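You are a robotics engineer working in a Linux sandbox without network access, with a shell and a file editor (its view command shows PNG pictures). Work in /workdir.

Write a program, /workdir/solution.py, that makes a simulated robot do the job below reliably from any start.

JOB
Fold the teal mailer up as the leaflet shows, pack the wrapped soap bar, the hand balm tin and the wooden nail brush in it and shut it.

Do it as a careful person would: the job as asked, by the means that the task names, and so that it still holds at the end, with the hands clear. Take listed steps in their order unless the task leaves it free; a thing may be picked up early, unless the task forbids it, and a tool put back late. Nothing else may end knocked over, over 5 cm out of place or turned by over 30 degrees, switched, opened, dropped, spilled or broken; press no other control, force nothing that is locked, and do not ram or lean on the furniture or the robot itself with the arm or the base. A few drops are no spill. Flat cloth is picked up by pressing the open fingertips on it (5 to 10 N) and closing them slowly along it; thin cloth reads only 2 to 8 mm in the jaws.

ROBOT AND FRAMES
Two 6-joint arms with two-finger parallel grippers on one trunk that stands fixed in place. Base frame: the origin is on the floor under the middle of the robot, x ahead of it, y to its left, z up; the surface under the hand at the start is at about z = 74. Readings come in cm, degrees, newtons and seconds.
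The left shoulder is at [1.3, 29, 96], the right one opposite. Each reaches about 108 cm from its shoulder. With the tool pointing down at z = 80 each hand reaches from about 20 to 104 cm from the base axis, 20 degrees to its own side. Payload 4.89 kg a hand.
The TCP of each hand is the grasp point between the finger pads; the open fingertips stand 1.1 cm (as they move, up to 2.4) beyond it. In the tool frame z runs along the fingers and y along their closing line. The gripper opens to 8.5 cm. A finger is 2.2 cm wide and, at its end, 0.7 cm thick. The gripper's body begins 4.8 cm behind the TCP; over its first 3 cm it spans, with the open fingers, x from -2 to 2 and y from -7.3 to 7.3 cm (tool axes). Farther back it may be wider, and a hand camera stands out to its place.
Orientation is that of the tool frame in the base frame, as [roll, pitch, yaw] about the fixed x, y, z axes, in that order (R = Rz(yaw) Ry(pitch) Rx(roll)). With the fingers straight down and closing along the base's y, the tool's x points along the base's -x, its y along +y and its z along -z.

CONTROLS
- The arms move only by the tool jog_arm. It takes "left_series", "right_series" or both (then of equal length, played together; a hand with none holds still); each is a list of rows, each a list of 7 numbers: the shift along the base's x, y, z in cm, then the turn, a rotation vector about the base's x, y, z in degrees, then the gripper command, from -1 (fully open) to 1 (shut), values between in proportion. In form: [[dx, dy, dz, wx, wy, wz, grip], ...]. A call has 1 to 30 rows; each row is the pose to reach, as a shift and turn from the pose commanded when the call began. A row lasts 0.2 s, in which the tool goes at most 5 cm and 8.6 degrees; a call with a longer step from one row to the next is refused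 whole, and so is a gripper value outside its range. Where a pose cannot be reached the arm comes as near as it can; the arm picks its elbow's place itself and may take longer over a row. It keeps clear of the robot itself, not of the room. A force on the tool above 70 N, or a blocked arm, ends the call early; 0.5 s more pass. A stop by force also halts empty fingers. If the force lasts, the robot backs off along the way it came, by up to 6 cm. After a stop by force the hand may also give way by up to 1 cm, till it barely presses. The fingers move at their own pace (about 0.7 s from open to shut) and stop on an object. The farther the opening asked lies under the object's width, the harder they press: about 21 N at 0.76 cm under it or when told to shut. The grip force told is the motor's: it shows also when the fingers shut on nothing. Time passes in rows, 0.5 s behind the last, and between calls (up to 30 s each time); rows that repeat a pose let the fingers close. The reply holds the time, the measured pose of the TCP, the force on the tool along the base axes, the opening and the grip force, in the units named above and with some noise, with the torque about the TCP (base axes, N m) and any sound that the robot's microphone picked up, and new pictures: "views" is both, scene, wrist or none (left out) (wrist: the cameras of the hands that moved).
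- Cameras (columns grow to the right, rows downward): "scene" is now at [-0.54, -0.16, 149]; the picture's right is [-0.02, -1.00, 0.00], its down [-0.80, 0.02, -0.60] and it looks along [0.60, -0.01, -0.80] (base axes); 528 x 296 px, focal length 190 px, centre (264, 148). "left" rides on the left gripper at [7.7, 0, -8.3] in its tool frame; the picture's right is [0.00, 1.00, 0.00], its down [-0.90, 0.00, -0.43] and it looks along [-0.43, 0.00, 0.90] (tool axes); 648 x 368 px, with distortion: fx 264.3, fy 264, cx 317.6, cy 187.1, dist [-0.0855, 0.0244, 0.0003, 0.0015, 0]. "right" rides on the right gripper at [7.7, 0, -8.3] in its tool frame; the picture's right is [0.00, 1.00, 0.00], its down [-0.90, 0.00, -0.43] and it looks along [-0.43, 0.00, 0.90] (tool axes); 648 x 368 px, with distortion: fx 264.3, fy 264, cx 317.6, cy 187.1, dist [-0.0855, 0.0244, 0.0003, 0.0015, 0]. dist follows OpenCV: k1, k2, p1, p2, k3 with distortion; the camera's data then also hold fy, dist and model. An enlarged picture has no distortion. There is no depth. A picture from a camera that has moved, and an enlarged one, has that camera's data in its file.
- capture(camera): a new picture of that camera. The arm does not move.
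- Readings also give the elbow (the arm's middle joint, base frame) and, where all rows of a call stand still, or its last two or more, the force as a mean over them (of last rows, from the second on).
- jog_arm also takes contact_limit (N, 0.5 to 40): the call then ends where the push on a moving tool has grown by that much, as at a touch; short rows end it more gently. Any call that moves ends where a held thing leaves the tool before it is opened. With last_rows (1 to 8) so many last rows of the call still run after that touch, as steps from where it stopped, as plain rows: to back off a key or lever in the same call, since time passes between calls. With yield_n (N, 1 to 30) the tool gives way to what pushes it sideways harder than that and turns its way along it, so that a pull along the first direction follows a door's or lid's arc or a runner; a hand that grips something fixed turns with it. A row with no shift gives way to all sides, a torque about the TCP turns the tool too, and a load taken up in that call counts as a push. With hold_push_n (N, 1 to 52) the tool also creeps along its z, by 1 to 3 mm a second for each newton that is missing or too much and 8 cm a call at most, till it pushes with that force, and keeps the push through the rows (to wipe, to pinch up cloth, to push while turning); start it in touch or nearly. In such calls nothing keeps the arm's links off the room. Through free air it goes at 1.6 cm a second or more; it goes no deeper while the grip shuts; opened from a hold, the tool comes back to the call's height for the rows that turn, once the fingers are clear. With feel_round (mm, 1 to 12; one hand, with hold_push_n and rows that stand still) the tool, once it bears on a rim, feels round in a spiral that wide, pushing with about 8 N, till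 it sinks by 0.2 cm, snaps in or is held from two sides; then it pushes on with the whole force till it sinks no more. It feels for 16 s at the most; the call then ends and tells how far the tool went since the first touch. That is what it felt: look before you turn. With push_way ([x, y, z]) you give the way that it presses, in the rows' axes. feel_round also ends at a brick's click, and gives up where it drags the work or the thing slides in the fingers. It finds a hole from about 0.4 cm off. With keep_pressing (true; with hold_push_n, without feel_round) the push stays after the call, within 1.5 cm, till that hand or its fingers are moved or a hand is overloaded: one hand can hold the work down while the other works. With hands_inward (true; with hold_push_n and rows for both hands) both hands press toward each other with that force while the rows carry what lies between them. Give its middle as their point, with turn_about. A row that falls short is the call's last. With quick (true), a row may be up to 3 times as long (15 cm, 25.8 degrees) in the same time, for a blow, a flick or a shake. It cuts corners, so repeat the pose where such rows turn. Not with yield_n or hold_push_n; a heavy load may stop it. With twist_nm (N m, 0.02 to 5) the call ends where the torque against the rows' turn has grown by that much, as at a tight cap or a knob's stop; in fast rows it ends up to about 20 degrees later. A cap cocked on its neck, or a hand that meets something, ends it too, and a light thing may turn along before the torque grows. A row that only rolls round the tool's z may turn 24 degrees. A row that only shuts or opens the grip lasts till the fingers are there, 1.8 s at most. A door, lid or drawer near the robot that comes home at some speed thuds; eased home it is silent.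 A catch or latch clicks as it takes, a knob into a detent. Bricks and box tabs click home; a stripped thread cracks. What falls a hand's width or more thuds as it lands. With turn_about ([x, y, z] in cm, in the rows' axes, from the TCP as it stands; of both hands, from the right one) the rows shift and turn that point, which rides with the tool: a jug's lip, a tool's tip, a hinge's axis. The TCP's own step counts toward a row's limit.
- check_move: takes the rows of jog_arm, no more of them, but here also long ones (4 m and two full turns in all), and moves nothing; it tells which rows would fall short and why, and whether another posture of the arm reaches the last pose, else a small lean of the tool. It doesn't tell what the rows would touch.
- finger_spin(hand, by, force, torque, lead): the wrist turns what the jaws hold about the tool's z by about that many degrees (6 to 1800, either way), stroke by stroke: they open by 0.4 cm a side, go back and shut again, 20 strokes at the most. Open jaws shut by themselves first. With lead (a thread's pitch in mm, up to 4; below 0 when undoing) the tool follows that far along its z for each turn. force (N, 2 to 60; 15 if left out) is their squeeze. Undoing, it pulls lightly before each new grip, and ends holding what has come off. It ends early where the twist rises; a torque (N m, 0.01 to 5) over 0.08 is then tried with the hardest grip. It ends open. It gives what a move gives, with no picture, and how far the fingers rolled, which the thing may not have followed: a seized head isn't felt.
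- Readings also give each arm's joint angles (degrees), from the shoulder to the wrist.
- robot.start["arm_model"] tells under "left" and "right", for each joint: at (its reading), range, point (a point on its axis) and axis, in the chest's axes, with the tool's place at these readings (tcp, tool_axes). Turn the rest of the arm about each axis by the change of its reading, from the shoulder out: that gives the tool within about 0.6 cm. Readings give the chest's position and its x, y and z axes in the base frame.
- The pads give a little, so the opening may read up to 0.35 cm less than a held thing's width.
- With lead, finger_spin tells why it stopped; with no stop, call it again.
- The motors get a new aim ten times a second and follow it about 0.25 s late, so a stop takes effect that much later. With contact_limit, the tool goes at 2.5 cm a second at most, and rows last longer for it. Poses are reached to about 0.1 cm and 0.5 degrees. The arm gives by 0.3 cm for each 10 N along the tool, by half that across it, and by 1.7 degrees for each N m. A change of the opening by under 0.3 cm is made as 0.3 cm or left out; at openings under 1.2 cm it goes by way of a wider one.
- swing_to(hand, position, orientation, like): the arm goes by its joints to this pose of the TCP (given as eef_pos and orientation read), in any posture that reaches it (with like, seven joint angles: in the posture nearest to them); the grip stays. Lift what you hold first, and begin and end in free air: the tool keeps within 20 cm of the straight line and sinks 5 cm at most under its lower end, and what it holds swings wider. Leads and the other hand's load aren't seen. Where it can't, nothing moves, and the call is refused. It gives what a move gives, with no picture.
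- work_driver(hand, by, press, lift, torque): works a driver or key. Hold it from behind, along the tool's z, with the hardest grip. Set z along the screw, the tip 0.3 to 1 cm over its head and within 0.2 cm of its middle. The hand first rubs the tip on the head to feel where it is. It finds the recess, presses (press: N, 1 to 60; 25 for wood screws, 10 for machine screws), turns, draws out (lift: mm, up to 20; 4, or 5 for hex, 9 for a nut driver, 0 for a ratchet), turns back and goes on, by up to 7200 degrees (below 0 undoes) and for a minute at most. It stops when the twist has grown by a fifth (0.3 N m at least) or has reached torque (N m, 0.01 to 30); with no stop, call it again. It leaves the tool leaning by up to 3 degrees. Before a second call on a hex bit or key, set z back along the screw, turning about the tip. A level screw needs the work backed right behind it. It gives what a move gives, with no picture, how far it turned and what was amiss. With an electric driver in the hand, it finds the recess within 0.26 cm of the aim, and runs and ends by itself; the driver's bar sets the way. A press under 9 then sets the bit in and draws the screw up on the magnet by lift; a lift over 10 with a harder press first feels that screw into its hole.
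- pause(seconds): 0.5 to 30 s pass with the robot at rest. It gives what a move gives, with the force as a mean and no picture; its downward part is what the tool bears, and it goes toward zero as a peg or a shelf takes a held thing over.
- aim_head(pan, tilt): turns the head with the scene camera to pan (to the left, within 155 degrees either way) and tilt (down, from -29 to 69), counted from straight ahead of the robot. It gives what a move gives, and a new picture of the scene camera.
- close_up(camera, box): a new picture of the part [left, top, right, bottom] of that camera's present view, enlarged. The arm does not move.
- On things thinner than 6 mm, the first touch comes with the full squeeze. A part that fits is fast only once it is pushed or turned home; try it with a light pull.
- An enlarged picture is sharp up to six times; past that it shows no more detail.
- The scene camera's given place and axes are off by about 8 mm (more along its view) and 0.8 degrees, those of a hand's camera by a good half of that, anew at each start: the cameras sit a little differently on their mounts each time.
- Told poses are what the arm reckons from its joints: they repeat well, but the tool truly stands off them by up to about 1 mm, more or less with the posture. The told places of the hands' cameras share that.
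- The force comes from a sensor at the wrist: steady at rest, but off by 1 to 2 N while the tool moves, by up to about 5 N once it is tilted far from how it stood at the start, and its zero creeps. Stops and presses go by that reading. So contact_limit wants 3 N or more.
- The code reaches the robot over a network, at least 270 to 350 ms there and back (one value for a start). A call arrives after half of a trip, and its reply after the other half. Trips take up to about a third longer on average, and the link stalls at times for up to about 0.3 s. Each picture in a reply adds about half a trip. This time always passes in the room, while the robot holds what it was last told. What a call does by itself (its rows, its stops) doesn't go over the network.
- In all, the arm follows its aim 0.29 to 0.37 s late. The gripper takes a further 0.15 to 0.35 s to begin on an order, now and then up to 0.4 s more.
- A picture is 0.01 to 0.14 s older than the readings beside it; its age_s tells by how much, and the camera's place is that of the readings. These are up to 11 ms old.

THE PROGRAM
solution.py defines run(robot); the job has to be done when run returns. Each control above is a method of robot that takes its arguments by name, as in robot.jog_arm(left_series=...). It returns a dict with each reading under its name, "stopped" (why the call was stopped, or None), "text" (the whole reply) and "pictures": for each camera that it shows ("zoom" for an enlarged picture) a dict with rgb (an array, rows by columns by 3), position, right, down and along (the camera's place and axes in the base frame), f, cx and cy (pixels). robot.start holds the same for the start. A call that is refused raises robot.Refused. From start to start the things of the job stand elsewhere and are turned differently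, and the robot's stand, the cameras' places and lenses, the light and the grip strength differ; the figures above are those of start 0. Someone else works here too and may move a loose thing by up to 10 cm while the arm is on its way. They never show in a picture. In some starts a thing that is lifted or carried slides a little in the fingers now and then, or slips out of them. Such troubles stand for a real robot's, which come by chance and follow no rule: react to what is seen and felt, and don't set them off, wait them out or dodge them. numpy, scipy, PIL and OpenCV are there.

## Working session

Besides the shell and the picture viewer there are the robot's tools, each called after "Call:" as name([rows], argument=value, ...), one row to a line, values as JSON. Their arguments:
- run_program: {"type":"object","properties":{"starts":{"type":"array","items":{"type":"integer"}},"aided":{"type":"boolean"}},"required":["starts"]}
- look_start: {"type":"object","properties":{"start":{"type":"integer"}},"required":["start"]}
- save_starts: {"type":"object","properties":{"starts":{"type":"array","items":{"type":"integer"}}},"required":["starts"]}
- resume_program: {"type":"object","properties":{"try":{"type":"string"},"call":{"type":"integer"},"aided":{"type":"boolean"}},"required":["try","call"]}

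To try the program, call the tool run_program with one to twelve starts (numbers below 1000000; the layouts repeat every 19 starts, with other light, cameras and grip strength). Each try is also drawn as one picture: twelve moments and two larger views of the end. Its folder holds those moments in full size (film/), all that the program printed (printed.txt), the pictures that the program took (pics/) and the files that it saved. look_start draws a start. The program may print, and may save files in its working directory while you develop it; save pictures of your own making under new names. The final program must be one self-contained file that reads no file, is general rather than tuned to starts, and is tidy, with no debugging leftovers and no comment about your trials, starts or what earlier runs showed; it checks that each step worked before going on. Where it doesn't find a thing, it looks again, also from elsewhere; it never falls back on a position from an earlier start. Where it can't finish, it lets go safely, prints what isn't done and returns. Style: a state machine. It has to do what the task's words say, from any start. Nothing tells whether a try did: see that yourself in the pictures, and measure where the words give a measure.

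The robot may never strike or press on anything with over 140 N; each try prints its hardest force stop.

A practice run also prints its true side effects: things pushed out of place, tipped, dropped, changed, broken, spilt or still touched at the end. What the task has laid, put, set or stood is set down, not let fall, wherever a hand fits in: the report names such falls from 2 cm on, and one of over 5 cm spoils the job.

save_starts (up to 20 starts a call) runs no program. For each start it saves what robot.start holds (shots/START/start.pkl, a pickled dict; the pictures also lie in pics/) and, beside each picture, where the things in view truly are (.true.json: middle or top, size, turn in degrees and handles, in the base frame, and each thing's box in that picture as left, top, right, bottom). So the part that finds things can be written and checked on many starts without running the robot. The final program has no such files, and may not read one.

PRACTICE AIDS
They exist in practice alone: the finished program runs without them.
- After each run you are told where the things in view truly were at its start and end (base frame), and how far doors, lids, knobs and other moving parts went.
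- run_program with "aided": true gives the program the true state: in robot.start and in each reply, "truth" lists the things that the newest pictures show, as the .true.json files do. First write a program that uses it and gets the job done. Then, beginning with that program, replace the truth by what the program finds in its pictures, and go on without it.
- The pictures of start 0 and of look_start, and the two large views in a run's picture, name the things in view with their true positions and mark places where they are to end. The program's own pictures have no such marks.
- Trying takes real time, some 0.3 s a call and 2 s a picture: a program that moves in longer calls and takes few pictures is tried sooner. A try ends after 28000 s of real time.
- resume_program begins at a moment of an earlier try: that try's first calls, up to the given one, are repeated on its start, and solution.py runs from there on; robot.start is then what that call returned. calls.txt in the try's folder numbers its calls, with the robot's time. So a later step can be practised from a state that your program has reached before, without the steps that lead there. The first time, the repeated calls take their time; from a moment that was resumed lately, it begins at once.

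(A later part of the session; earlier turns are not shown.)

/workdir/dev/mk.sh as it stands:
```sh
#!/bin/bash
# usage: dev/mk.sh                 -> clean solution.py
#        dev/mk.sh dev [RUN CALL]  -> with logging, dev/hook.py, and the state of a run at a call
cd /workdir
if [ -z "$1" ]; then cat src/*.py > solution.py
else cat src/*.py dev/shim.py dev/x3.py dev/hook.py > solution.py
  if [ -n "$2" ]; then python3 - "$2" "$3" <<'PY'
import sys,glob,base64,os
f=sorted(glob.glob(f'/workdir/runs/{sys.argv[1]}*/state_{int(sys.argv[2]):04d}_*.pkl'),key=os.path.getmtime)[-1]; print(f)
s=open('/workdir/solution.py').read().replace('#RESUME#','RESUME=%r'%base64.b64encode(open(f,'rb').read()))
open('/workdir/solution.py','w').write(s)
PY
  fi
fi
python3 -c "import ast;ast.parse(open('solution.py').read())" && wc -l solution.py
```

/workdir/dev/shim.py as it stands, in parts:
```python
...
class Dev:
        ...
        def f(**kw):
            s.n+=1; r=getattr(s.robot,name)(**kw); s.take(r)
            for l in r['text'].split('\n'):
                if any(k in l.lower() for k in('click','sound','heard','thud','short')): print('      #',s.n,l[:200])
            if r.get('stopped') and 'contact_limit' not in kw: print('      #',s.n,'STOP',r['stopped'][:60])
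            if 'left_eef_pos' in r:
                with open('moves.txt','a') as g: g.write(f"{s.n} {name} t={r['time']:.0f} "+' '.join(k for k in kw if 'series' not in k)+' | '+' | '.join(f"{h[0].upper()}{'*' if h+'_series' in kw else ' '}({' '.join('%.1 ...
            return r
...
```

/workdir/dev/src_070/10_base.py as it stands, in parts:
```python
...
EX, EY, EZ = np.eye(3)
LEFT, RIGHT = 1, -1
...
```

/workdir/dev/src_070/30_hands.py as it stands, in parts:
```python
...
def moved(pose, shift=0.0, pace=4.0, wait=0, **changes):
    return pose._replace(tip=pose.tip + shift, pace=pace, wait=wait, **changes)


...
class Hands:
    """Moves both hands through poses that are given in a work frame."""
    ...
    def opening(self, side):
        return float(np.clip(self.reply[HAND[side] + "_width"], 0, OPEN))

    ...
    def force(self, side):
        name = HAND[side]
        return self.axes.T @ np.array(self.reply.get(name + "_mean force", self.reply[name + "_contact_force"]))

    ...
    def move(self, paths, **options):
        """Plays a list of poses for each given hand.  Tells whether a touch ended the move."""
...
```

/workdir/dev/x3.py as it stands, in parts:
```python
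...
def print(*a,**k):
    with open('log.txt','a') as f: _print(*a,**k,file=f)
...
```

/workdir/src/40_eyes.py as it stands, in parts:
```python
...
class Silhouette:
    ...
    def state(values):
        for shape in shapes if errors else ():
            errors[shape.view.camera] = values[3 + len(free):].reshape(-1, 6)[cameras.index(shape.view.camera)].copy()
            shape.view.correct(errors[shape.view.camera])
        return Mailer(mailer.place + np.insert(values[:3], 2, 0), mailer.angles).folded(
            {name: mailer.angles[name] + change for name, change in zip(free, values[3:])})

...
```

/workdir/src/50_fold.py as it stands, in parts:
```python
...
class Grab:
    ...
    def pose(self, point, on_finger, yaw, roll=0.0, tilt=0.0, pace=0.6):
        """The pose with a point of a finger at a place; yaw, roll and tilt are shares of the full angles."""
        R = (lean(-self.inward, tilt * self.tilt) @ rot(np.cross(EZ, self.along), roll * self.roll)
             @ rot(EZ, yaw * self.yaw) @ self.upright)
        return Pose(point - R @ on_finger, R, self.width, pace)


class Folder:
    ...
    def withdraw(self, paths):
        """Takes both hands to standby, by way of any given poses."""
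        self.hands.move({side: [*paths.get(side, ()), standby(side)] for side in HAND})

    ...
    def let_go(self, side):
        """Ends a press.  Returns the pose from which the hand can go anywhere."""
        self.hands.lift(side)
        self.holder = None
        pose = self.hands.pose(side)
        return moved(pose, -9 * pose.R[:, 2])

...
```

```bash
cd /workdir; grep -h "hold_push_n keep_pressing |" runs/06[679]*/moves.txt | grep "L\*.*R\*" | sed 's/jog_arm//; s/hold_push_n keep_pressing//' | cut -c1-130 | head -70
cat > dev/hook.py <<'E'
def until(job,D,state): return state.__name__=='fold'
_call=Hands.call
def _call2(s,name,**kw):
    r=_call(s,name,**kw)
    if 'force on the tool passed' in (r.get('stopped') or ''):
        print(r['text']); print(np.array(kw['left_series'])[:,:3]); print(np.array(kw['right_series'])[:,:3])
    return r
Hands.call=_call2
E
dev/mk.sh dev
```

```text
30  t=66  | L*(57.1 12.1 76.7) F(-0 -6 15) w0.00 | R*(53.2 -10.4 76.7) F(4 -5 15) w0.00  
30  t=65  | L*(56.1 13.8 76.7) F(-4 -3 13) w0.00 | R*(53.9 -9.1 76.7) F(-4 -6 16) w0.00  
18  t=44  | L*(70.0 33.8 76.7) F(8 2 13) w0.00 | R*(76.4 11.9 76.7) F(-6 3 13) w0.00  
24  t=65  | L*(68.6 29.8 76.7) F(7 3 14) w0.00 | R*(72.8 7.3 76.7) F(-5 4 15) w0.00  
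25  t=68  | L*(64.7 26.5 76.7) F(6 3 14) w0.00 | R*(74.5 5.8 76.7) F(-5 2 13) w0.00  
31  t=88  | L*(68.2 27.5 76.7) F(6 2 12) w0.00 | R*(70.9 4.9 76.7) F(-5 3 14) w0.00  
37  t=107  | L*(69.3 27.6 76.6) F(6 2 12) w0.00 | R*(69.9 4.7 76.7) F(-5 4 13) w0.00  
30  t=70  | L*(52.9 13.9 76.7) F(-5 -2 13) w0.00 | R*(53.9 -9.1 76.7) F(-6 -3 16) w0.00  
18  t=41  | L*(57.1 25.6 76.7) F(2 -5 13) w0.00 | R*(62.1 3.2 76.6) F(-2 -5 13) w0.00  
24  t=59  | L*(59.1 25.9 76.7) F(5 -1 12) w0.00 | R*(60.1 2.9 76.6) F(-4 -5 13) w0.00  
30  t=65  | L*(61.5 15.5 76.6) F(2 4 13) w0.00 | R*(59.0 -7.3 76.7) F(3 4 14) w0.00  
18  t=43  | L*(62.3 23.1 76.7) F(6 1 13) w0.00 | R*(58.5 0.6 76.7) F(3 3 13) w0.00  
19  t=50  | L*(57.3 21.6 76.7) F(-4 5 16) w0.00 | R*(64.2 -0.3 76.7) F(-8 -1 14) w0.00  
20  t=53  | L*(58.9 20.2 76.7) F(-4 4 13) w0.00 | R*(69.9 -0.0 76.7) F(-7 -1 15) w0.00  
26  t=72  | L*(62.6 21.4 76.7) F(4 4 13) w0.00 | R*(66.5 -1.1 76.6) F(-8 1 15) w0.00  
32  t=91  | L*(64.0 20.2 76.7) F(4 5 13) w0.00 | R*(65.2 -2.7 76.7) F(-4 5 14) w0.00  
30  t=65  | L*(55.6 13.8 76.7) F(-4 -5 11) w0.00 | R*(53.5 -9.1 76.7) F(-3 -5 13) w0.00  
18  t=42  | L*(61.2 15.2 76.6) F(-6 -4 13) w0.00 | R*(57.9 -7.5 76.6) F(2 -6 16) w0.00  
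18  t=42  | L*(67.0 26.6 76.6) F(1 6 14) w0.00 | R*(61.8 4.2 76.7) F(5 3 12) w0.00  
19  t=45  | L*(65.5 22.1 76.7) F(1 5 13) w0.00 | R*(56.0 1.3 76.7) F(4 3 15) w0.00  
25  t=63  | L*(61.9 22.9 76.7) F(-6 0 14) w0.00 | R*(59.3 0.2 76.6) F(7 1 14) w0.00  
31  t=81  | L*(61.0 23.0 76.7) F(-7 1 15) w0.00 | R*(60.2 0.0 76.7) F(7 1 13) w0.00  
30  t=69  | L*(61.4 12.3 76.7) F(-2 3 13) w0.00 | R*(66.5 -10.2 76.7) F(-6 -1 12) w0.00  
36  t=87  | L*(62.5 11.1 76.7) F(4 3 13) w0.00 | R*(64.5 -11.8 76.7) F(-6 0 14) w0.00  
30  t=67  | L*(61.3 17.1 76.7) F(-3 5 14) w0.00 | R*(58.8 -5.8 76.7) F(2 6 14) w0.00  
18  t=42  | L*(51.4 13.6 76.7) F(5 0 13) w0.00 | R*(56.0 -8.9 76.7) F(-11 -2 24) w0.00  
19  t=45  | L*(49.3 12.7 76.6) F(5 3 13) w0.00 | R*(59.9 -7.6 76.7) F(-7 -2 13) w0.00  
25  t=63  | L*(52.8 13.8 76.6) F(6 1 15) w0.00 | R*(56.4 -8.8 76.7) F(-7 -0 14) w0.00  
31  t=80  | L*(54.1 14.0 76.6) F(6 1 14) w0.00 | R*(55.1 -9.0 76.7) F(-8 1 14) w0.00  
30  t=69  | L*(51.5 13.6 76.7) F(2 -5 12) w0.00 | R*(55.4 -8.9 76.7) F(-5 -3 12) w0.00  
36  t=87  | L*(53.1 13.7 76.6) F(2 -5 15) w0.00 | R*(54.0 -9.1 76.7) F(-6 -3 12) w0.00  
30  t=67  | L*(67.5 11.9 76.7) F(-6 2 13) w0.00 | R*(63.8 -10.7 76.7) F(6 0 14) w0.00  
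31  t=70  | L*(70.0 9.6 76.7) F(-6 3 13) w0.00 | R*(59.1 -10.5 76.7) F(6 -2 13) w0.00  
37  t=89  | L*(66.2 10.8 76.7) F(-8 0 16) w0.00 | R*(63.0 -11.9 76.7) F(6 0 14) w0.00  
43  t=106  | L*(65.1 10.9 76.7) F(-6 -1 13) w0.00 | R*(64.1 -12.1 76.7) F(6 1 13) w0.00  
26  t=60  | L*(55.1 9.4 76.7) F(8 0 16) w0.00 | R*(64.0 -11.8 76.7) F(-3 -4 12) w0.00  
27  t=62  | L*(54.4 9.4 76.7) F(8 -0 14) w0.00 | R*(64.1 -11.4 76.7) F(-3 -5 12) w0.00  
33  t=80  | L*(54.0 12.2 76.7) F(7 2 14) w0.00 | R*(61.3 -9.7 76.7) F(-6 -5 15) w0.00  
39  t=99  | L*(54.0 13.7 76.7) F(7 1 15) w0.00 | R*(57.8 -8.9 76.7) F(-6 -0 14) w0.00  
40  t=102  | L*(49.2 12.6 76.7) F(7 2 13) w0.00 | R*(60.0 -7.6 76.7) F(-7 -4 15) w0.00  
46  t=121  | L*(52.8 13.9 76.7) F(6 2 15) w0.00 | R*(56.3 -8.8 76.7) F(-8 0 15) w0.00  
52  t=138  | L*(54.0 14.0 76.7) F(6 2 12) w0.00 | R*(55.2 -8.9 76.7) F(-6 -1 13) w0.00  
30  t=66  | L*(67.7 24.4 76.7) F(-7 3 14) w0.00 | R*(59.4 3.0 76.6) F(6 -4 15) w0.00  
31  t=68  | L*(68.8 23.9 76.6) F(-7 2 14) w0.00 | R*(58.0 3.7 76.7) F(7 -3 15) w0.00  
37  t=87  | L*(66.7 22.7 76.7) F(-8 3 13) w0.00 | R*(58.4 1.4 76.7) F(7 -3 13) w0.00  
43  t=106  | L*(65.7 23.2 76.7) F(-8 2 14) w0.00 | R*(59.5 1.1 76.6) F(6 -3 15) w0.00  
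49  t=126  | L*(66.1 23.8 76.7) F(-7 0 14) w0.00 | R*(61.3 1.4 76.7) F(5 -2 14) w0.00  
50  t=128  | L*(69.2 23.5 76.6) F(-7 2 14) w0.00 | R*(60.0 2.5 76.6) F(4 -4 15) w0.00  
56  t=147  | L*(66.2 24.4 76.6) F(-8 -0 15) w0.00 | R*(62.9 1.6 76.6) F(5 -0 15) w0.00  
62  t=165  | L*(65.0 24.4 76.7) F(-8 1 15) w0.00 | R*(64.2 1.6 76.7) F(6 1 13) w0.00  
18  t=43  | L*(62.2 22.5 76.7) F(7 0 13) w0.00 | R*(58.5 -0.0 76.7) F(3 2 12) w0.00  
19  t=50  | L*(57.2 20.4 76.7) F(-2 4 16) w0.00 | R*(64.2 -1.6 76.6) F(-8 -1 14) w0.00  
20  t=54  | L*(58.9 18.7 76.7) F(-5 4 14) w0.00 | R*(69.9 -1.5 76.6) F(-6 -2 12) w0.00  
26  t=73  | L*(62.8 20.0 76.7) F(5 4 15) w0.00 | R*(66.3 -2.7 76.6) F(-7 1 12) w0.00  
32  t=92  | L*(64.1 20.0 76.7) F(5 2 14) w0.00 | R*(65.0 -2.8 76.6) F(-5 3 13) w0.00  
20  t=45  | L*(70.0 33.6 76.6) F(7 2 14) w0.00 | R*(76.4 11.9 76.7) F(-7 3 14) w0.00  
26  t=67  | L*(68.5 29.8 76.6) F(5 3 14) w0.00 | R*(72.9 7.4 76.7) F(-6 4 14) w0.00  
27  t=70  | L*(64.6 26.5 76.6) F(6 6 16) w0.00 | R*(74.6 6.0 76.7) F(-5 2 14) w0.00  
33  t=90  | L*(68.1 27.6 76.6) F(5 2 13) w0.00 | R*(71.0 4.9 76.7) F(-6 4 13) w0.00  
41  t=110  | L*(69.2 27.6 76.6) F(5 2 13) w0.00 | R*(69.9 4.7 76.7) F(-6 4 15) w0.00  
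30  t=69  | L*(67.9 11.8 76.7) F(-5 2 11) w0.00 | R*(64.2 -10.7 76.7) F(6 0 12) w0.00  
31  t=72  | L*(70.6 9.6 76.7) F(-5 3 12) w0.00 | R*(59.8 -10.5 76.7) F(7 -2 14) w0.00  
37  t=91  | L*(66.8 10.8 76.7) F(-6 0 13) w0.00 | R*(63.5 -11.9 76.7) F(6 -1 15) w0.00  
43  t=109  | L*(65.6 10.9 76.6) F(-7 -2 14) w0.00 | R*(64.6 -12.0 76.7) F(7 1 13) w0.00  
30  t=66  | L*(57.7 15.4 76.7) F(4 4 13) w0.00 | R*(62.4 -7.0 76.7) F(-4 4 13) w0.00  
36  t=83  | L*(59.5 14.1 76.7) F(2 6 14) w0.00 | R*(60.7 -8.7 76.7) F(-2 6 14) w0.00  
30  t=66  | L*(55.2 9.4 76.7) F(8 -0 14) w0.00 | R*(64.3 -11.8 76.7) F(-5 -5 14) w0.00  
31  t=67  | L*(54.7 9.4 76.7) F(8 1 14) w0.00 | R*(64.5 -11.4 76.7) F(-5 -5 14) w0.00  
37  t=86  | L*(54.4 12.1 76.7) F(9 1 13) w0.00 | R*(61.8 -9.6 76.7) F(-6 -3 14) w0.00  
43  t=105  | L*(54.5 13.7 76.7) F(7 1 13) w0.00 | R*(58.2 -8.8 76.7) F(-6 -0 12) w0.00  
1961 solution.py
```

Call:
run_program(starts=[100], aided=true)

```text
start 100: the program ran to its end; ended at 163 s after 71 calls; force stops 0; side effects: none; picture: runs/071_start100/film.png
truly, at the start (base frame, cm): teal mailer middle [66.6, -5.8, 74.1], turned 159.0 degrees; wrapped soap bar middle [52.0, 28.8, 75.0], turned -2.0 degrees; teal mailer inside top [66.5, -6.2, 74.3], turned 159.0 degrees; hand balm tin middle [52.1, -40.1, 74.9], turned -14.0 degrees; wooden nail brush middle [42.4, -31.2, 75.0], turned -100.0 degrees; teal mailer tuck flap middle [56.2, -32.9, 74.1], turned to -0.0 degrees (shut 90.0, open 0.0); teal mailer right front ear middle [57.6, 8.1, 74.1], turned to -0.0 degrees (shut 90.0, open 0.0); teal mailer lid middle [59.6, -24.2, 74.1], turned to 0.0 degrees (shut 90.0, open 0.0); teal mailer right wall top middle [50.1, 0.5, 74.1], turned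 to 0.0 degrees (shut 90.0, open 0.0); teal mailer right outer wall middle [53.5, -0.8, 74.1], turned to 0.0 degrees (shut 90.0, open 0.0); teal mailer right inner wall middle [46.8, 1.8, 74.1], turned to 0.0 degrees (shut 90.0, open 0.0); teal mailer right lid wing middle [48.2, -19.9, 74.1], turned to 0.0 degrees (shut 90.0, open 0.0); teal mailer front wall middle [70.2, 3.4, 74.1], turned to 0.0 degrees (shut 90.0, open 0.0); teal mailer left lid wing middle [70.9, -28.6, 74.1], turned to 0.0 degrees (shut 90.0, open 0.0); teal mailer right back ear middle [50.5, -10.1, 74.1], turned to 0.0 degrees (shut 90.0, open 0.0); teal mailer back wall middle [63.1, -15.1, 74.1], turned to -0.0 degrees (shut 90.0, open 0.0)
truly, at the end (base frame, cm): teal mailer middle [52.8, 2.7, 74.2], turned -93.0 degrees; wrapped soap bar middle [50.8, 37.5, 75.0], turned 0.0 degrees; teal mailer inside top [53.2, 2.7, 74.3], turned -93.0 degrees; hand balm tin middle [52.1, -40.1, 74.9], turned -14.0 degrees; wooden nail brush middle [42.4, -31.2, 75.0], turned -100.0 degrees; teal mailer left wall top middle [53.6, 20.4, 74.2], turned to 0.0 degrees (shut 90.0, open 0.0); teal mailer left inner wall middle [53.8, 23.9, 74.2], turned to -0.0 degrees (shut 90.0, open 0.0); teal mailer right wall top middle [52.0, -15.0, 74.2], turned to 0.0 degrees (shut 90.0, open 0.0); teal mailer right inner wall middle [51.8, -18.5, 74.2], turned to 0.0 degrees (shut 90.0, open 0.0); teal mailer left outer wall middle [53.4, 16.8, 74.2], turned to -0.0 degrees (shut 90.0, open 0.0); teal mailer right outer wall middle [52.2, -11.4, 74.2], turned to 0.0 degrees (shut 90.0, open 0.0); teal mailer left back ear middle [63.2, 15.7, 74.2], turned to 0.0 degrees (shut 90.0, open 0.0); teal mailer left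 front ear middle [43.7, 16.6, 74.2], turned to 0.1 degrees (shut 90.0, open 0.0); teal mailer right front ear middle [42.4, -10.3, 74.2], turned to 0.0 degrees (shut 90.0, open 0.0); teal mailer right back ear middle [61.9, -11.2, 74.2], turned to 0.0 degrees (shut 90.0, open 0.0); teal mailer left lid wing middle [73.1, 13.9, 74.2], turned to 0.1 degrees (shut 90.0, open 0.0)
truly, parts that move: teal mailer tuck flap turns from 90 (shut) to 0 (open) degrees: -0 at the start, -0 to -0 on the way, 0 at the end; teal mailer right front ear turns from 90 (shut) to 0 (open) degrees: -0 at the start, -0 to -0 on the way, 0 at the end; teal mailer lid turns from 90 (shut) to 0 (open) degrees: 0 at the start, 0 to 0 on the way, 0 at the end; teal mailer right wall top turns from 90 (shut) to 0 (open) degrees: 0 at the start, 0 to 0 on the way, 0 at the end; teal mailer right outer wall turns from 90 (shut) to 0 (open) degrees: 0 at the start, 0 to 0.1 on the way, 0 at the end; teal mailer right inner wall turns from 90 (shut) to 0 (open) degrees: 0 at the start, 0 to 0 on the way, 0 at the end; teal mailer right lid wing turns from 90 (shut) to 0 (open) degrees: 0 at the start, 0 to 0.1 on the way, 0.1 at the end; teal mailer front wall turns from 90 (shut) to 0 (open) degrees: 0 at the start, 0 to 0 on the way, 0 at the end
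```

```bash
cd /workdir; cat > solution.py <<'E'
def run(robot):
    print(robot.start['text'][:1500])
    r=robot.capture(camera='scene'); 
    for t in r.get('truth') or []:
        if t['name']=='teal mailer': print(t['centre'],t['yaw'])
    robot.close_up(camera='scene',box=[200,90,340,170])
    robot.capture(camera='right'); robot.capture(camera='left')
E
```

```text
(no output)
```

Call:
resume_program(try="070_start100", call=47, aided=true)

```text
start 100: the program ran to its end; ended at 121 s after 4 calls; force stops 1, the hardest at 70 N; side effects: gift box is still touched; gift box back is still touched; gift box right back ear is still touched; picture: runs/072_start100/film.png
truly, at the start (base frame, cm): teal mailer middle [66.6, -5.8, 74.1], turned 159.0 degrees; wrapped soap bar middle [52.0, 28.8, 75.0], turned -2.0 degrees; teal mailer inside top [66.5, -6.2, 74.3], turned 159.0 degrees; hand balm tin middle [52.1, -40.1, 74.9], turned -14.0 degrees; wooden nail brush middle [42.4, -31.2, 75.0], turned -100.0 degrees; teal mailer tuck flap middle [56.2, -32.9, 74.1], turned to -0.0 degrees (shut 90.0, open 0.0); teal mailer right front ear middle [57.6, 8.1, 74.1], turned to -0.0 degrees (shut 90.0, open 0.0); teal mailer lid middle [59.6, -24.2, 74.1], turned to 0.0 degrees (shut 90.0, open 0.0); teal mailer right wall top middle [50.1, 0.5, 74.1], turned to 0.0 degrees (shut 90.0, open 0.0); teal mailer right outer wall middle [53.5, -0.8, 74.1], turned to 0.0 degrees (shut 90.0, open 0.0); teal mailer right inner wall middle [46.8, 1.8, 74.1], turned to 0.0 degrees (shut 90.0, open 0.0); teal mailer right lid wing middle [48.2, -19.9, 74.1], turned to 0.0 degrees (shut 90.0, open 0.0); teal mailer front wall middle [70.2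, 3.4, 74.1], turned to 0.0 degrees (shut 90.0, open 0.0); teal mailer left lid wing middle [70.9, -28.6, 74.1], turned to 0.0 degrees (shut 90.0, open 0.0); teal mailer right back ear middle [50.5, -10.1, 74.1], turned to 0.0 degrees (shut 90.0, open 0.0); teal mailer back wall middle [63.1, -15.1, 74.1], turned to -0.0 degrees (shut 90.0, open 0.0)
truly, at the end (base frame, cm): teal mailer middle [57.1, 0.5, 74.1], turned -128.0 degrees; wrapped soap bar middle [52.1, 29.2, 75.0], turned -2.0 degrees; teal mailer inside top [57.4, 0.3, 74.3], turned -128.0 degrees; hand balm tin middle [52.1, -40.1, 74.9], turned -14.0 degrees; wooden nail brush middle [42.4, -31.2, 75.0], turned -100.0 degrees; teal mailer right back ear middle [56.5, -16.1, 74.2], turned to 0.0 degrees (shut 90.0, open 0.0); teal mailer left outer wall middle [65.8, 11.6, 74.2], turned to 0.0 degrees (shut 90.0, open 0.0); teal mailer left front ear middle [57.7, 17.2, 74.2], turned to 0.0 degrees (shut 90.0, open 0.0); teal mailer left wall top middle [68.0, 14.5, 74.2], turned to -0.0 degrees (shut 90.0, open 0.0); teal mailer right outer wall middle [48.5, -10.6, 74.2], turned to 0.0 degrees (shut 90.0, open 0.0); teal mailer back wall middle [64.9, -5.6, 74.1], turned to -0.0 degrees (shut 90.0, open 0.0); teal mailer front wall middle [49.3, 6.6, 74.2], turned to 0.0 degrees (shut 90.0, open 0.0); teal mailer right wall top middle [46.2, -13.4, 74.2], turned to 0.0 degrees (shut 90.0, open 0.0); teal mailer right lid wing middle [65.3, -21.2, 74.2], turned to 0.1 degrees (shut 90.0, open 0.0); teal mailer left inner wall middle [70.2, 17.2, 74.2], turned to -0.0 degrees (shut 90.0, open 0.0); teal mailer right inner wall middle [44.1, -16.2, 74.2], turned to 0.0 degrees (shut 90.0, open 0.0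)
truly, parts that move: teal mailer tuck flap turns from 90 (shut) to 0 (open) degrees: -0 at the start, -0 to -0 on the way, 0 at the end; teal mailer right front ear turns from 90 (shut) to 0 (open) degrees: -0 at the start, -0 to -0 on the way, 0 at the end; teal mailer lid turns from 90 (shut) to 0 (open) degrees: 0 at the start, 0 to 0 on the way, 0 at the end; teal mailer right wall top turns from 90 (shut) to 0 (open) degrees: 0 at the start, 0 to 0 on the way, 0 at the end; teal mailer right outer wall turns from 90 (shut) to 0 (open) degrees: 0 at the start, 0 to 0 on the way, 0 at the end; teal mailer right inner wall turns from 90 (shut) to 0 (open) degrees: 0 at the start, 0 to 0 on the way, 0 at the end; teal mailer right lid wing turns from 90 (shut) to 0 (open) degrees: 0 at the start, 0 to 0.1 on the way, 0.1 at the end; teal mailer front wall turns from 90 (shut) to 0 (open) degrees: 0 at the start, 0 to 0 on the way, 0 at the end
time: 118.5
left_eef_pos: [59.9, 10.46, 76.77]
left_orientation: [180.0, 0.6, 179.7]
left_contact_force: [0.0, 0.3, 0.1]
left_torque: [-0.04, -0.06, 0.0]
left_width: 0.0
left_grasp_force: 28.2
left_joint angles: [18.0, 36.0, 0.0, 102.8, 139.4, 90.1, 17.7]
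left_elbow: [29.5, 33.6, 130.4]
right_eef_pos: [57.56, -12.3, 76.71]
right_orientation: [179.7, -0.2, -179.8]
right_contact_force: [0.0, 0.4, 0.0]
right_torque: [-0.06, 0.01, 0.03]
right_width: 0.0
right_grasp_force: 27.9
right_joint angles: [16.8, 33.4, 0.0, 107.8, 141.1, 89.7, 16.6]
right_elbow: [28.21, -34.62, 131.5]
left joints allow a turn about the tool's z of: [190.0, -150.0]
right joints allow a turn about the tool's z of: [150.0, -190.0]
chest position: [0.01, -0.0, 96.0]
chest axes: [[1.0, 0.0001, 0.0], [-0.0001, 1.0, 0.0], [0.0, 0.0, 1.0]]
head pan, tilt: [0.1, 50.0]
stops so far: 1, the hardest at 70 N
stopped in row 21 (right hand): the force on the tool passed its limit at 70 N (the readings are from after the stop); the commanded pose is now the measured one
[57.1, 0.5, 74.1] -128.0
```

```bash
cd /workdir; cp dev/solution_070.py solution.py; for d in runs/06[5679]*; do [ -f $d/log.txt ] && grep -o "setback at [0-9]*: a move ended early: stopped in row [0-9]* ([a-z]* hand): the held" $d/log.txt | while read a b n rest; do n=${n%:}; echo "$(basename $d) $rest" | sed 's/a move ended early: stopped in//; s/: the held//' | tr '\n' ' '; grep -B1 "^$n " $d/moves.txt | sed -E 's/jog_arm//; s/F\([^)]*\)//g' | awk '{printf "%s   ", $0}' | sed -E 's/[LR] \([^)]*\) +w[0-9.]*//g; s/\|//g; s/ +/ /g' | cut -c1-130; echo; done; done | grep -v '^$'
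grep -l "does not come up" runs/06[679]*/log.txt
python3 - <<'E'
import glob,os,re
from PIL import Image,ImageDraw
for s in (101,103,107):
    d=f'runs/070_start{s}/'
    L=open(d+'calls.txt').read().split('\n')
    P=open(d+'printed.txt').read().split('\n')
    print(s,[i for i,l in enumerate(P) if 'setback' in l])
E
```

```text
065_start5  row 6 (left hand) 21 t=41 L*(52.1 28.8 77.1) w5.00 22 t=43 L*(51.4 33.7 79.9) w4.01 hand): the held thing left 
066_start4  row 14 (right hand) 301 t=812 R*(57.7 -31.6 76.8) w5.29 302 t=816 R*(49.8 -5.8 80.1) w4.29 ht hand): the held thing lef 
066_start4  row 11 (right hand) 367 t=979 R*(65.9 -18.6 77.1) w3.21 368 t=982 R*(52.9 -7.8 80.3) w2.19 ht hand): the held thing lef 
067_start14  row 12 (left hand) 319 t=880 L*(51.4 45.1 76.8) w5.00 320 t=883 L*(51.5 31.4 84.3) w3.96 t hand): the held thing left 
067_start14  row 10 (right hand) 360 t=976 R*(80.2 -10.0 77.0) w3.20 361 t=979 R*(64.6 -9.3 80.1) w2.20 ht hand): the held thing lef 
067_start18  row 9 (left hand) 324 t=897 L*(43.2 38.3 76.9) w4.99 325 t=900 L*(44.9 29.4 80.0) w4.05 hand): the held thing left 
067_start26  row 5 (right hand) 375 t=1035 R*(78.1 -15.1 77.0) w3.20 376 t=1036 R*(75.2 -14.2 79.9) w2.24 t hand): the held thing left 
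067_start27  row 10 (right hand) 295 t=854 R*(70.5 -24.8 76.8) w5.25 296 t=857 R*(60.3 -15.6 80.0) w4.32 ht hand): the held thing lef 
067_start30  row 15 (right hand) 304 t=866 R*(61.6 -16.3 76.8) w5.31 305 t=870 R*(60.3 -2.7 81.7) w4.29 ht hand): the held thing lef 
069_start43  row 10 (left hand) 344 t=929 L*(50.3 37.5 76.9) w5.03 345 t=932 L*(49.0 25.4 80.2) w4.05 t hand): the held thing left 
069_start46  row 10 (right hand) 282 t=778 R*(70.3 -24.8 76.8) w5.24 283 t=781 R*(61.2 -16.5 79.8) w4.23 ht hand): the held thing lef 
runs/066_start11/log.txt
runs/067_start17/log.txt
101 [15]
103 [16]
107 [15]
```

```bash
cd /workdir; for d in runs/066_start11 runs/067_start17; do grep -n -B4 -A6 "does not come up" $d/log.txt | cut -c1-260; n=$(grep -o "setback at [0-9]*: the inner" $d/log.txt | grep -o "[0-9]*"); awk -v n=$n '$1>=n-8 && $1<=n+1' $d/moves.txt | cut -c1-200; done; echo; d=runs/069_start40; n=$(grep "right inner wall" $d/log.txt | grep -o "^\[[0-9]*" | tr -d '['); awk -v n=$n '$1>=n+2 && $1<=n+11' $d/moves.txt | cut -c1-200
echo "opening after the first squeeze, left | right"; for d in runs/06[679]*; do for side in left right; do n=$(grep "$side inner wall" $d/log.txt | head -1| grep -o "^\[[0-9]*" | tr -d '['); awk -v n=$n '$1>n && $1<=n+12' $d/moves.txt | grep -o "$( [ $side = left ] && echo L || echo R)\*([^)]*) F([^)]*) w[0-9.]*" | sed 's/.* w//' | awk '$1<2.9 && $1>0.2' | tr '\n' ' '; echo -n " | "; done; echo $(basename $d | cut -c10-); done
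```

```text
52-[209 t=601] folding: left tabs
53-      # 212 heard: click, click
54-    see 0.5s [68.81 16.51 73.95 -2.5 ] d=[0.01 0.11 0.   0.5 ] front=89 back=86(88) lid=4(-0) fearL=90 bearL=90 wingL=-4(-3) outerL=90 topL=90(92) innerL=90(87) fearR=95(91) bearR=93(90) outerR=54(49) topR=0(4) 
55-[218 t=623] folding: right inner wall
56:setback at 228: the inner wall does not come up to the outer one
57-[228 t=658] recover
58-    see 1.2s [68.86 16.52 73.95 -2.61] d=[0.06 0.12 0.   0.39] front=89 back=86(88) lid=4(-0) fearL=90 bearL=90 wingL=-4(-3) outerL=90 topL=90(92) innerL=90(87) fearR=99(89!) bearR=112(89!) outerR=52 topR=22(57!) innerR=82(37!) 
59-[235 t=674] folding: right inner wall
60-      # 241 STOP stopped in row 9 (right hand): the held thing left the tool;
61-      # 242 heard: click, click
62-      # 242 STOP stopped in row 12 (right hand): the held thing left the tool
220 jog_arm t=633  | L*(68.6 18.9 77.1) F(-0 -1 0) w0.00 | R*(66.7 -12.7 78.9) F(-0 -1 2) w4.44  
221 jog_arm t=636 hold_push_n keep_pressing push_way | L*(68.6 18.9 76.8) F(-5 -1 20) w0.00 | R (66.6 -12.7 78.9) F(-0 -1 1) w4.44  
222 jog_arm t=643  | L (68.6 19.0 76.8) F(-6 -1 24) w0.00 | R*(67.6 6.9 80.3) F(1 -8 10) w5.32  outerR=90 topR=100 innerR=20
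223 jog_arm t=644  | L (68.6 19.0 76.8) F(-6 -1 24) w0.00 | R*(67.6 6.9 80.3) F(1 -8 10) w5.32  
224 jog_arm t=649  | L (68.6 18.9 76.8) F(-5 -5 24) w0.00 | R*(67.6 6.9 78.9) F(4 18 12) w4.35  front=88 fearR=90 outerR=89 topR=98 innerR=63
225 jog_arm t=651  | L (68.6 18.8 76.8) F(-5 -5 24) w0.00 | R*(67.6 6.9 78.9) F(4 18 12) w4.35  
226 jog_arm t=653  | L (68.6 18.8 76.8) F(-5 -5 24) w0.00 | R*(67.6 6.8 79.1) F(5 16 11) w4.23  
227 jog_arm t=655  | L (68.6 18.8 76.8) F(-5 -5 24) w0.00 | R*(67.5 6.8 79.3) F(3 14 11) w4.00  
228 jog_arm t=658  | L (68.6 18.8 76.8) F(-5 -5 24) w0.00 | R*(67.5 6.7 79.6) F(0 11 11) w3.76  
229 jog_arm t=662  | L (68.6 18.8 76.8) F(-5 -5 24) w0.00 | R*(65.9 6.1 89.5) F(-0 -0 -1) w4.23  fearR=89 topR=57 innerR=37
48-      # 205 heard: click, click
49-    see 0.5s [53.31  2.83 73.92 -3.76] d=[-0.09  0.03 -0.03  0.24] front=88 back=88(89) fearL=90 bearL=90 wingL=-3 outerL=90 topL=90(93) innerL=90(86) fearR=95(91) bearR=92(89) outerR=52(50) 
50-[211 t=587] folding: right inner wall
51-      # 217 STOP stopped in row 20 (right hand): the held thing left the tool
52:setback at 222: the inner wall does not come up to the outer one
53-[222 t=623] recover
54-    see 1.2s [53.4   2.91 73.92 -3.7 ] d=[-0.1   0.01 -0.03  0.3 ] front=88 back=88 fearL=90 bearL=90 wingL=-3 outerL=90 topL=90(93) innerL=90(86) fearR=111(89!) bearR=104(90!) outerR=52 topR=47(58!) innerR=62(44!) 
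55-[229 t=638] folding: right inner wall
56-      # 235 STOP stopped in row 9 (right hand): the held thing left the tool;
57-    see 0.5s [53.48  2.87 73.92 -3.93] d=[-0.02  0.07 -0.03  0.07] front=88 back=88 fearL=90 bearL=90 wingL=-3 outerL=90 topL=90(93) innerL=90(86) fearR=90 bearR=90 outerR=89 topR=90(79!) innerR=90(100!) 
58-[245 t=684] folding: right tabs
214 jog_arm t=600 hold_push_n keep_pressing push_way | L*(53.2 5.3 76.8) F(-5 2 20) w0.00 | R (50.5 -26.3 78.9) F(-1 3 -0) w4.52  front=88
215 jog_arm t=607  | L (53.2 5.3 76.8) F(-5 2 23) w0.00 | R*(51.9 -6.7 80.1) F(-1 -4 8) w5.37  bearR=90 outerR=90 topR=100 innerR=24
216 jog_arm t=608  | L (53.2 5.3 76.8) F(-5 2 23) w0.00 | R*(51.9 -6.7 80.1) F(-2 -3 9) w5.37  fearR=90
217 jog_arm t=613  | L (53.2 5.3 76.8) F(-4 2 23) w0.00 | R*(51.7 -7.1 78.9) F(-2 10 21) w2.31 ht hand): the held thing lef outerR=89 topR=96 innerR=65
218 jog_arm t=614  | L (53.2 5.3 76.8) F(-4 2 23) w0.00 | R*(51.7 -7.1 78.9) F(-4 7 22) w2.28  
219 jog_arm t=616  | L (53.2 5.2 76.8) F(-4 1 23) w0.00 | R*(51.7 -7.1 78.9) F(-4 7 22) w2.28  topR=95 innerR=67
220 jog_arm t=618  | L (53.2 5.2 76.8) F(-4 1 23) w0.00 | R*(51.7 -7.1 78.9) F(-2 8 15) w2.24  topR=94 innerR=68
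221 jog_arm t=621  | L (53.2 5.2 76.8) F(-5 1 23) w0.00 | R*(51.7 -7.1 78.9) F(-1 10 8) w2.24  topR=93 innerR=70
222 jog_arm t=623  | L (53.2 5.2 76.8) F(-5 1 24) w0.00 | R*(51.7 -7.2 78.9) F(0 9 2) w2.07  topR=88 innerR=77
223 jog_arm t=627  | L (53.2 5.2 76.8) F(-5 1 23) w0.00 | R*(50.2 -7.6 89.4) F(-0 1 -0) w4.35  fearR=89 topR=58 innerR=44

226 jog_arm t=631  | L*(63.8 1.6 77.2) F(-0 0 1) w0.00 | R*(64.0 -28.1 81.3) F(2 -0 0) w4.53  
227 jog_arm t=634 hold_push_n keep_pressing push_way | L*(63.9 1.6 76.8) F(-5 2 20) w0.00 | R (64.0 -28.1 81.4) F(2 -0 0) w4.53  
228 jog_arm t=641  | L (63.9 1.6 76.8) F(-6 2 24) w0.00 | R*(63.6 -10.3 79.9) F(1 -5 5) w4.88  outerR=90 topR=100 innerR=16
229 jog_arm t=642  | L (63.9 1.6 76.8) F(-6 2 24) w0.00 | R*(63.6 -10.3 79.9) F(1 -4 3) w4.92  
230 jog_arm t=648  | L (63.9 1.6 76.8) F(-6 3 24) w0.00 | R*(63.5 -11.1 78.0) F(3 3 2) w1.35  fearR=90 bearR=90 topR=70 innerR=105
231 jog_arm t=650  | L (63.9 1.6 76.8) F(-6 3 24) w0.00 | R*(63.5 -11.3 78.0) F(2 -2 2) w0.93  innerR=109
232 jog_arm t=653  | L (63.9 1.6 76.8) F(-6 3 24) w0.00 | R*(63.5 -11.2 77.4) F(0 -1 0) w1.12  topR=78 innerR=101
233 jog_arm t=656  | L (63.9 1.6 76.8) F(-5 3 24) w0.00 | R*(63.6 -11.2 86.5) F(0 0 -1) w6.05  
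234 jog_arm t=658  | L*(63.8 1.5 78.3) F(0 -0 1) w0.00 | R (63.6 -11.2 86.4) F(0 0 -1) w6.05  
235 jog_arm t=662  | L*(57.6 26.1 96.4) F(0 0 0) w0.00 | R*(59.0 -27.8 96.4) F(0 0 0) w0.00  
opening after the first squeeze, left | right
1.51 0.91 1.17  | 1.61 0.91 1.17  | 0
1.57 0.91 1.15  | 1.50 0.91 1.15  | 10
1.21 0.92 1.16  |  | 11
1.56 0.92 1.16  | 1.56 0.92 1.16  | 3
1.16 0.97 1.24  | 1.27 0.97 1.16  | 4
1.55 0.92 1.15  | 1.51 0.97 1.15  | 6
1.33 0.91 1.12  | 1.48 0.91 1.17  | 8
1.60 0.94 1.17  | 1.60 0.97 1.17  | 9
1.04 1.04 0.93 1.13  | 1.16 1.19 0.93 1.13  | 12
1.36 0.92 1.13  | 1.45 0.92 1.15  | 13
1.52 0.92 1.16  | 1.60 0.96 1.24  | 14
2.88 1.36 1.08 0.92 1.12  | 1.52 0.92 1.12  | 15
1.21 0.92 0.92 1.12  | 1.01 1.01 0.95 1.15  | 16
1.50 0.92 1.16  | 2.31 2.28 2.28 2.24 2.24 2.07  | 17
1.52 0.92 1.15  | 1.63 0.97 1.13  | 18
1.44 0.96 1.15  | 1.59 0.93 1.18  | 21
1.44 0.91 1.12  | 1.41 0.91 1.12  | 24
1.52 0.92 1.16  | 1.48 0.92 1.16  | 26
1.43 0.91 1.17  | 2.83 1.61 0.91 1.17  | 27
2.67 1.41 0.93 1.11  | 1.35 0.96 1.17  | 30
1.35 1.07 0.93 1.15  | 1.35 0.93 1.12  | 40
1.44 0.91 1.12  | 1.50 0.91 1.15  | 42
2.86 1.09 0.92 1.12  | 1.09 0.92 1.12  | 43
1.56 0.92 1.17  | 1.67 0.92 1.23  | 44
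1.47 0.93 1.15  | 1.34 0.93 1.15  | 45
1.45 0.92 1.12  | 1.51 0.92 1.12  | 46
1.36 0.93 1.12  | 1.05 1.05 0.93 1.15  | 49
1.57 0.92 1.15  | 1.48 0.92 1.15  | 55
```

```bash
cd /workdir; cat > dev/hook.py <<'E'
def until(job,D,state): return job.presses[RIGHT]>0 and state.__name__!='inspect' or job.attempts["getting over setbacks"]>0
def hook(job,D,state):
    hands=job.hands; side=RIGHT; f=job.folder
    pinch=moved(hands.pose(side),-0.9*EZ,width=1.15)
    for rise in (1.2,1.5,1.8,2.1,2.4):
        hands.move({side: [moved(pinch, rise * EZ, 0.2, 4, width=0.3)]})
        print(rise,hands.opening(side),hands.force(side))
        if hands.opening(side) < 1.2: break
    else: return None
    hands.move({side: [moved(pinch, rise * EZ, wait=4), moved(pinch, -0.6 * EZ, 0.2, 3)]})
    hands.move({side: [moved(pinch, 0.0, 0.3, 3, width=6.0), moved(pinch, 9 * EZ, 2.0, width=6.0)]})
    f.withdraw({side: [moved(pinch, 14 * EZ, width=6.0)], -side: [f.let_go(-side)]})
    job.pinched.add(side)
    return job.inspect
E
dev/mk.sh dev 066_start11 228
```

```text
/workdir/runs/066_start11/state_0228_recover.pkl
1967 solution.py
```

Call:
resume_program(try="066_start11", call=228, aided=true)

```text
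start 11: the program ran to its end; ended at 669 s after 5 calls; force stops 0; side effects: gift box is still touched; gift box right side is still touched; gift box right inner is still touched; picture: runs/073_start11/film.png
truly, at the start (base frame, cm): teal mailer middle [77.6, 29.4, 74.1], turned -166.0 degrees; wrapped soap bar middle [66.5, 52.9, 75.0], turned -58.0 degrees; teal mailer inside top [77.7, 29.0, 74.3], turned -166.0 degrees; hand balm tin middle [61.7, -15.9, 74.9], turned -72.0 degrees; wooden nail brush middle [80.3, -13.4, 75.0], turned 53.0 degrees; teal mailer right front ear middle [62.2, 35.6, 74.1], turned to -0.0 degrees (shut 90.0, open 0.0); teal mailer right lid wing middle [70.7, 7.3, 74.1], turned to 0.0 degrees (shut 90.0, open 0.0); teal mailer front wall middle [75.2, 39.0, 74.1], turned to 0.0 degrees (shut 90.0, open 0.0); teal mailer right outer wall middle [64.0, 26.0, 74.1], turned to 0.0 degrees (shut 90.0, open 0.0); teal mailer right wall top middle [60.5, 25.1, 74.1], turned to 0.0 degrees (shut 90.0, open 0.0); teal mailer right inner wall middle [57.1, 24.2, 74.1], turned to 0.0 degrees (shut 90.0, open 0.0); teal mailer right back ear middle [66.9, 16.6, 74.1], turned to 0.0 degrees (shut 90.0, open 0.0); teal mailer tuck flap middle [84.7, 1.3, 74.1], turned to -0.0 degrees (shut 90.0, open 0.0); teal mailer lid middle [82.4, 10.4, 74.1], turned to 0.0 degrees (shut 90.0, open 0.0); teal mailer left front ear middle [88.3, 42.2, 74.1], turned to -0.0 degrees (shut 90.0, open 0.0); teal mailer back wall middle [80.1, 19.8, 74.1], turned to -0.0 degrees (shut 90.0, open 0.0)
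truly, at the end (base frame, cm): teal mailer middle [68.9, 16.2, 74.1], turned -93.0 degrees; wrapped soap bar middle [66.5, 52.9, 75.0], turned -58.0 degrees; teal mailer inside top [69.3, 16.2, 74.3], turned -93.0 degrees; hand balm tin middle [61.7, -15.9, 74.9], turned -72.0 degrees; wooden nail brush middle [80.3, -13.4, 75.0], turned 53.0 degrees; teal mailer right wall top middle [68.3, 5.7, 80.6], turned to 93.3 degrees (shut 90.0, open 0.0); teal mailer right inner wall middle [68.4, 7.0, 77.6], turned to 69.4 degrees (shut 90.0, open 0.0); teal mailer right outer wall middle [68.3, 5.4, 77.4], turned to 89.3 degrees (shut 90.0, open 0.0); teal mailer right front ear middle [64.6, 5.9, 77.4], turned to 89.6 degrees (shut 90.0, open 0.0); teal mailer right back ear middle [72.1, 5.5, 77.4], turned to 89.6 degrees (shut 90.0, open 0.0); teal mailer front wall middle [62.1, 16.6, 77.4], turned to 88.0 degrees (shut 90.0, open 0.0); teal mailer left inner wall middle [69.4, 26.4, 77.4], turned to 87.0 degrees (shut 90.0, open 0.0); teal mailer back wall middle [75.6, 15.9, 77.4], turned to 88.0 degrees (shut 90.0, open 0.0); teal mailer left outer wall middle [69.4, 27.1, 77.4], turned to 89.6 degrees (shut 90.0, open 0.0); teal mailer left front ear middle [65.6, 26.9, 77.4], turned to 89.6 degrees (shut 90.0, open 0.0); teal mailer left wall top middle [69.4, 26.7, 80.6], turned to 92.4 degrees (shut 90.0, open 0.0)
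truly, parts that move: teal mailer right front ear turns from 90 (shut) to 0 (open) degrees: -0 at the start, -33.2 to 157.8 on the way, 89.6 at the end; teal mailer right lid wing turns from 90 (shut) to 0 (open) degrees: 0 at the start, -0.6 to 0.1 on the way, -0.5 at the end; teal mailer front wall turns from 90 (shut) to 0 (open) degrees: 0 at the start, 0 to 148.4 on the way, 88 at the end; teal mailer right outer wall turns from 90 (shut) to 0 (open) degrees: 0 at the start, 0 to 92.5 on the way, 89.3 at the end; teal mailer right wall top turns from 90 (shut) to 0 (open) degrees: 0 at the start, -0.3 to 99.9 on the way, 93.3 at the end; teal mailer right inner wall turns from 90 (shut) to 0 (open) degrees: 0 at the start, 0 to 69.4 on the way, 69.4 at the end; teal mailer right back ear turns from 90 (shut) to 0 (open) degrees: 0 at the start, -38.8 to 155.8 on the way, 89.6 at the end; teal mailer tuck flap turns from 90 (shut) to 0 (open) degrees: -0 at the start, -0 to -0 on the way, -0 at the end
```

```bash
cd /workdir; cut -c1-200 runs/073*/log.txt; cut -c1-200 runs/073*/moves.txt | head -12; dev/mk.sh dev 067_start17 222
```

```text
1.2 3.43 [-1.54  7.73 11.04]
1.5 1.89 [-4.4  -0.14 12.69]
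1.8 1.89 [-3.99 -3.17  7.87]
2.1 1.84 [-2.01 -4.03  2.12]
2.4 1.84 [ 1.21 -2.83 -3.88]
229 jog_arm t=660  | L (68.6 18.8 76.8) F(-4 -5 24) w0.00 | R*(67.4 6.5 79.9) F(-1 8 11) w3.43  front=88 back=88 fearL=90 outerL=90 topL=92 innerL=87 fearR=90 bearR=90 outerR=89 topR=97 innerR=64
230 jog_arm t=662  | L (68.6 18.8 76.8) F(-4 -5 23) w0.00 | R*(67.4 6.1 80.2) F(-4 0 13) w1.89  topR=94 innerR=67
231 jog_arm t=664  | L (68.6 18.8 76.8) F(-4 -5 23) w0.00 | R*(67.4 6.1 80.2) F(-4 -3 8) w1.89  
232 jog_arm t=666  | L (68.7 18.8 76.8) F(-4 -4 24) w0.00 | R*(67.5 6.1 80.2) F(-2 -4 2) w1.84  topR=94 innerR=69
233 jog_arm t=669  | L (68.7 18.8 76.8) F(-4 -4 24) w0.00 | R*(67.5 6.1 80.2) F(1 -3 -4) w1.84  
/workdir/runs/067_start17/state_0222_recover.pkl
1967 solution.py
```

Call:
resume_program(try="067_start17", call=222, aided=true)

```text
start 17: the program ran to its end; ended at 668 s after 19 calls; force stops 0; side effects: none; picture: runs/074_start17/film.png
truly, at the start (base frame, cm): teal mailer middle [52.1, 3.0, 74.1], turned -149.0 degrees; wrapped soap bar middle [45.9, 39.8, 75.0], turned 69.0 degrees; teal mailer inside top [52.3, 2.7, 74.3], turned -149.0 degrees; hand balm tin middle [49.9, -34.5, 74.9], turned -92.0 degrees; wooden nail brush middle [62.9, -41.7, 75.0], turned 131.0 degrees; teal mailer left front ear middle [58.6, 18.4, 74.1], turned to -0.0 degrees (shut 90.0, open 0.0); teal mailer left outer wall middle [64.2, 10.3, 74.1], turned to 0.0 degrees (shut 90.0, open 0.0); teal mailer left wall top middle [67.3, 12.2, 74.1], turned to 0.0 degrees (shut 90.0, open 0.0); teal mailer front wall middle [47.0, 11.5, 74.1], turned to 0.0 degrees (shut 90.0, open 0.0); teal mailer left inner wall middle [70.3, 14.0, 74.1], turned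 to 0.0 degrees (shut 90.0, open 0.0); teal mailer tuck flap middle [67.2, -21.8, 74.1], turned to -0.0 degrees (shut 90.0, open 0.0); teal mailer right lid wing middle [52.0, -20.2, 74.1], turned to 0.0 degrees (shut 90.0, open 0.0); teal mailer left back ear middle [68.7, 1.6, 74.1], turned to 0.0 degrees (shut 90.0, open 0.0); teal mailer lid middle [62.3, -13.8, 74.1], turned to 0.0 degrees (shut 90.0, open 0.0); teal mailer back wall middle [57.3, -5.5, 74.1], turned to -0.0 degrees (shut 90.0, open 0.0); leaflet middle [90.4, -40.9, 87.3], turned -84.0 degrees
truly, at the end (base frame, cm): teal mailer middle [53.5, 2.8, 74.1], turned -94.0 degrees; wrapped soap bar middle [45.9, 39.8, 75.0], turned 69.0 degrees; teal mailer inside top [53.9, 2.7, 74.3], turned -94.0 degrees; hand balm tin middle [49.9, -34.5, 74.9], turned -92.0 degrees; wooden nail brush middle [62.9, -41.7, 75.0], turned 131.0 degrees; teal mailer right lid wing middle [59.6, -9.8, 87.3], turned to -0.9 degrees (shut 90.0, open 0.0); teal mailer tuck flap middle [60.6, 2.3, 96.5], turned to -0.0 degrees (shut 90.0, open 0.0); teal mailer left lid wing middle [61.2, 14.4, 87.3], turned to -2.0 degrees (shut 90.0, open 0.0); teal mailer right wall top middle [52.8, -7.7, 80.6], turned to 93.8 degrees (shut 90.0, open 0.0); teal mailer left wall top middle [54.1, 13.2, 80.6], turned to 93.0 degrees (shut 90.0, open 0.0); teal mailer lid middle [60.4, 2.3, 87.1], turned to -1.1 degrees (shut 90.0, open 0.0); teal mailer right outer wall middle [52.8, -8.1, 77.4], turned to 89.6 degrees (shut 90.0, open 0.0); teal mailer left outer wall middle [54.2, 13.6, 77.4], turned to 89.6 degrees (shut 90.0, open 0.0); teal mailer right inner wall middle [52.8, -7.4, 77.4], turned to 85.6 degrees (shut 90.0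, open 0.0); teal mailer left inner wall middle [54.1, 12.9, 77.4], turned to 86.4 degrees (shut 90.0, open 0.0); teal mailer right front ear middle [49.1, -7.5, 77.3], turned to 89.6 degrees (shut 90.0, open 0.0)
truly, parts that move: teal mailer left front ear turns from 90 (shut) to 0 (open) degrees: -0 at the start, -38.7 to 157.2 on the way, 89.6 at the end; teal mailer left outer wall turns from 90 (shut) to 0 (open) degrees: 0 at the start, 0 to 92.4 on the way, 89.6 at the end; teal mailer left wall top turns from 90 (shut) to 0 (open) degrees: 0 at the start, 0 to 99.5 on the way, 93 at the end; teal mailer front wall turns from 90 (shut) to 0 (open) degrees: 0 at the start, 0 to 149.7 on the way, 89.3 at the end; teal mailer left inner wall turns from 90 (shut) to 0 (open) degrees: 0 at the start, 0 to 109.5 on the way, 86.4 at the end; teal mailer tuck flap turns from 90 (shut) to 0 (open) degrees: -0 at the start, -0 to -0 on the way, -0 at the end; teal mailer right lid wing turns from 90 (shut) to 0 (open) degrees: 0 at the start, -0.9 to 0.1 on the way, -0.9 at the end; teal mailer left back ear turns from 90 (shut) to 0 (open) degrees: 0 at the start, -40.5 to 153.1 on the way, 89.6 at the end
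```

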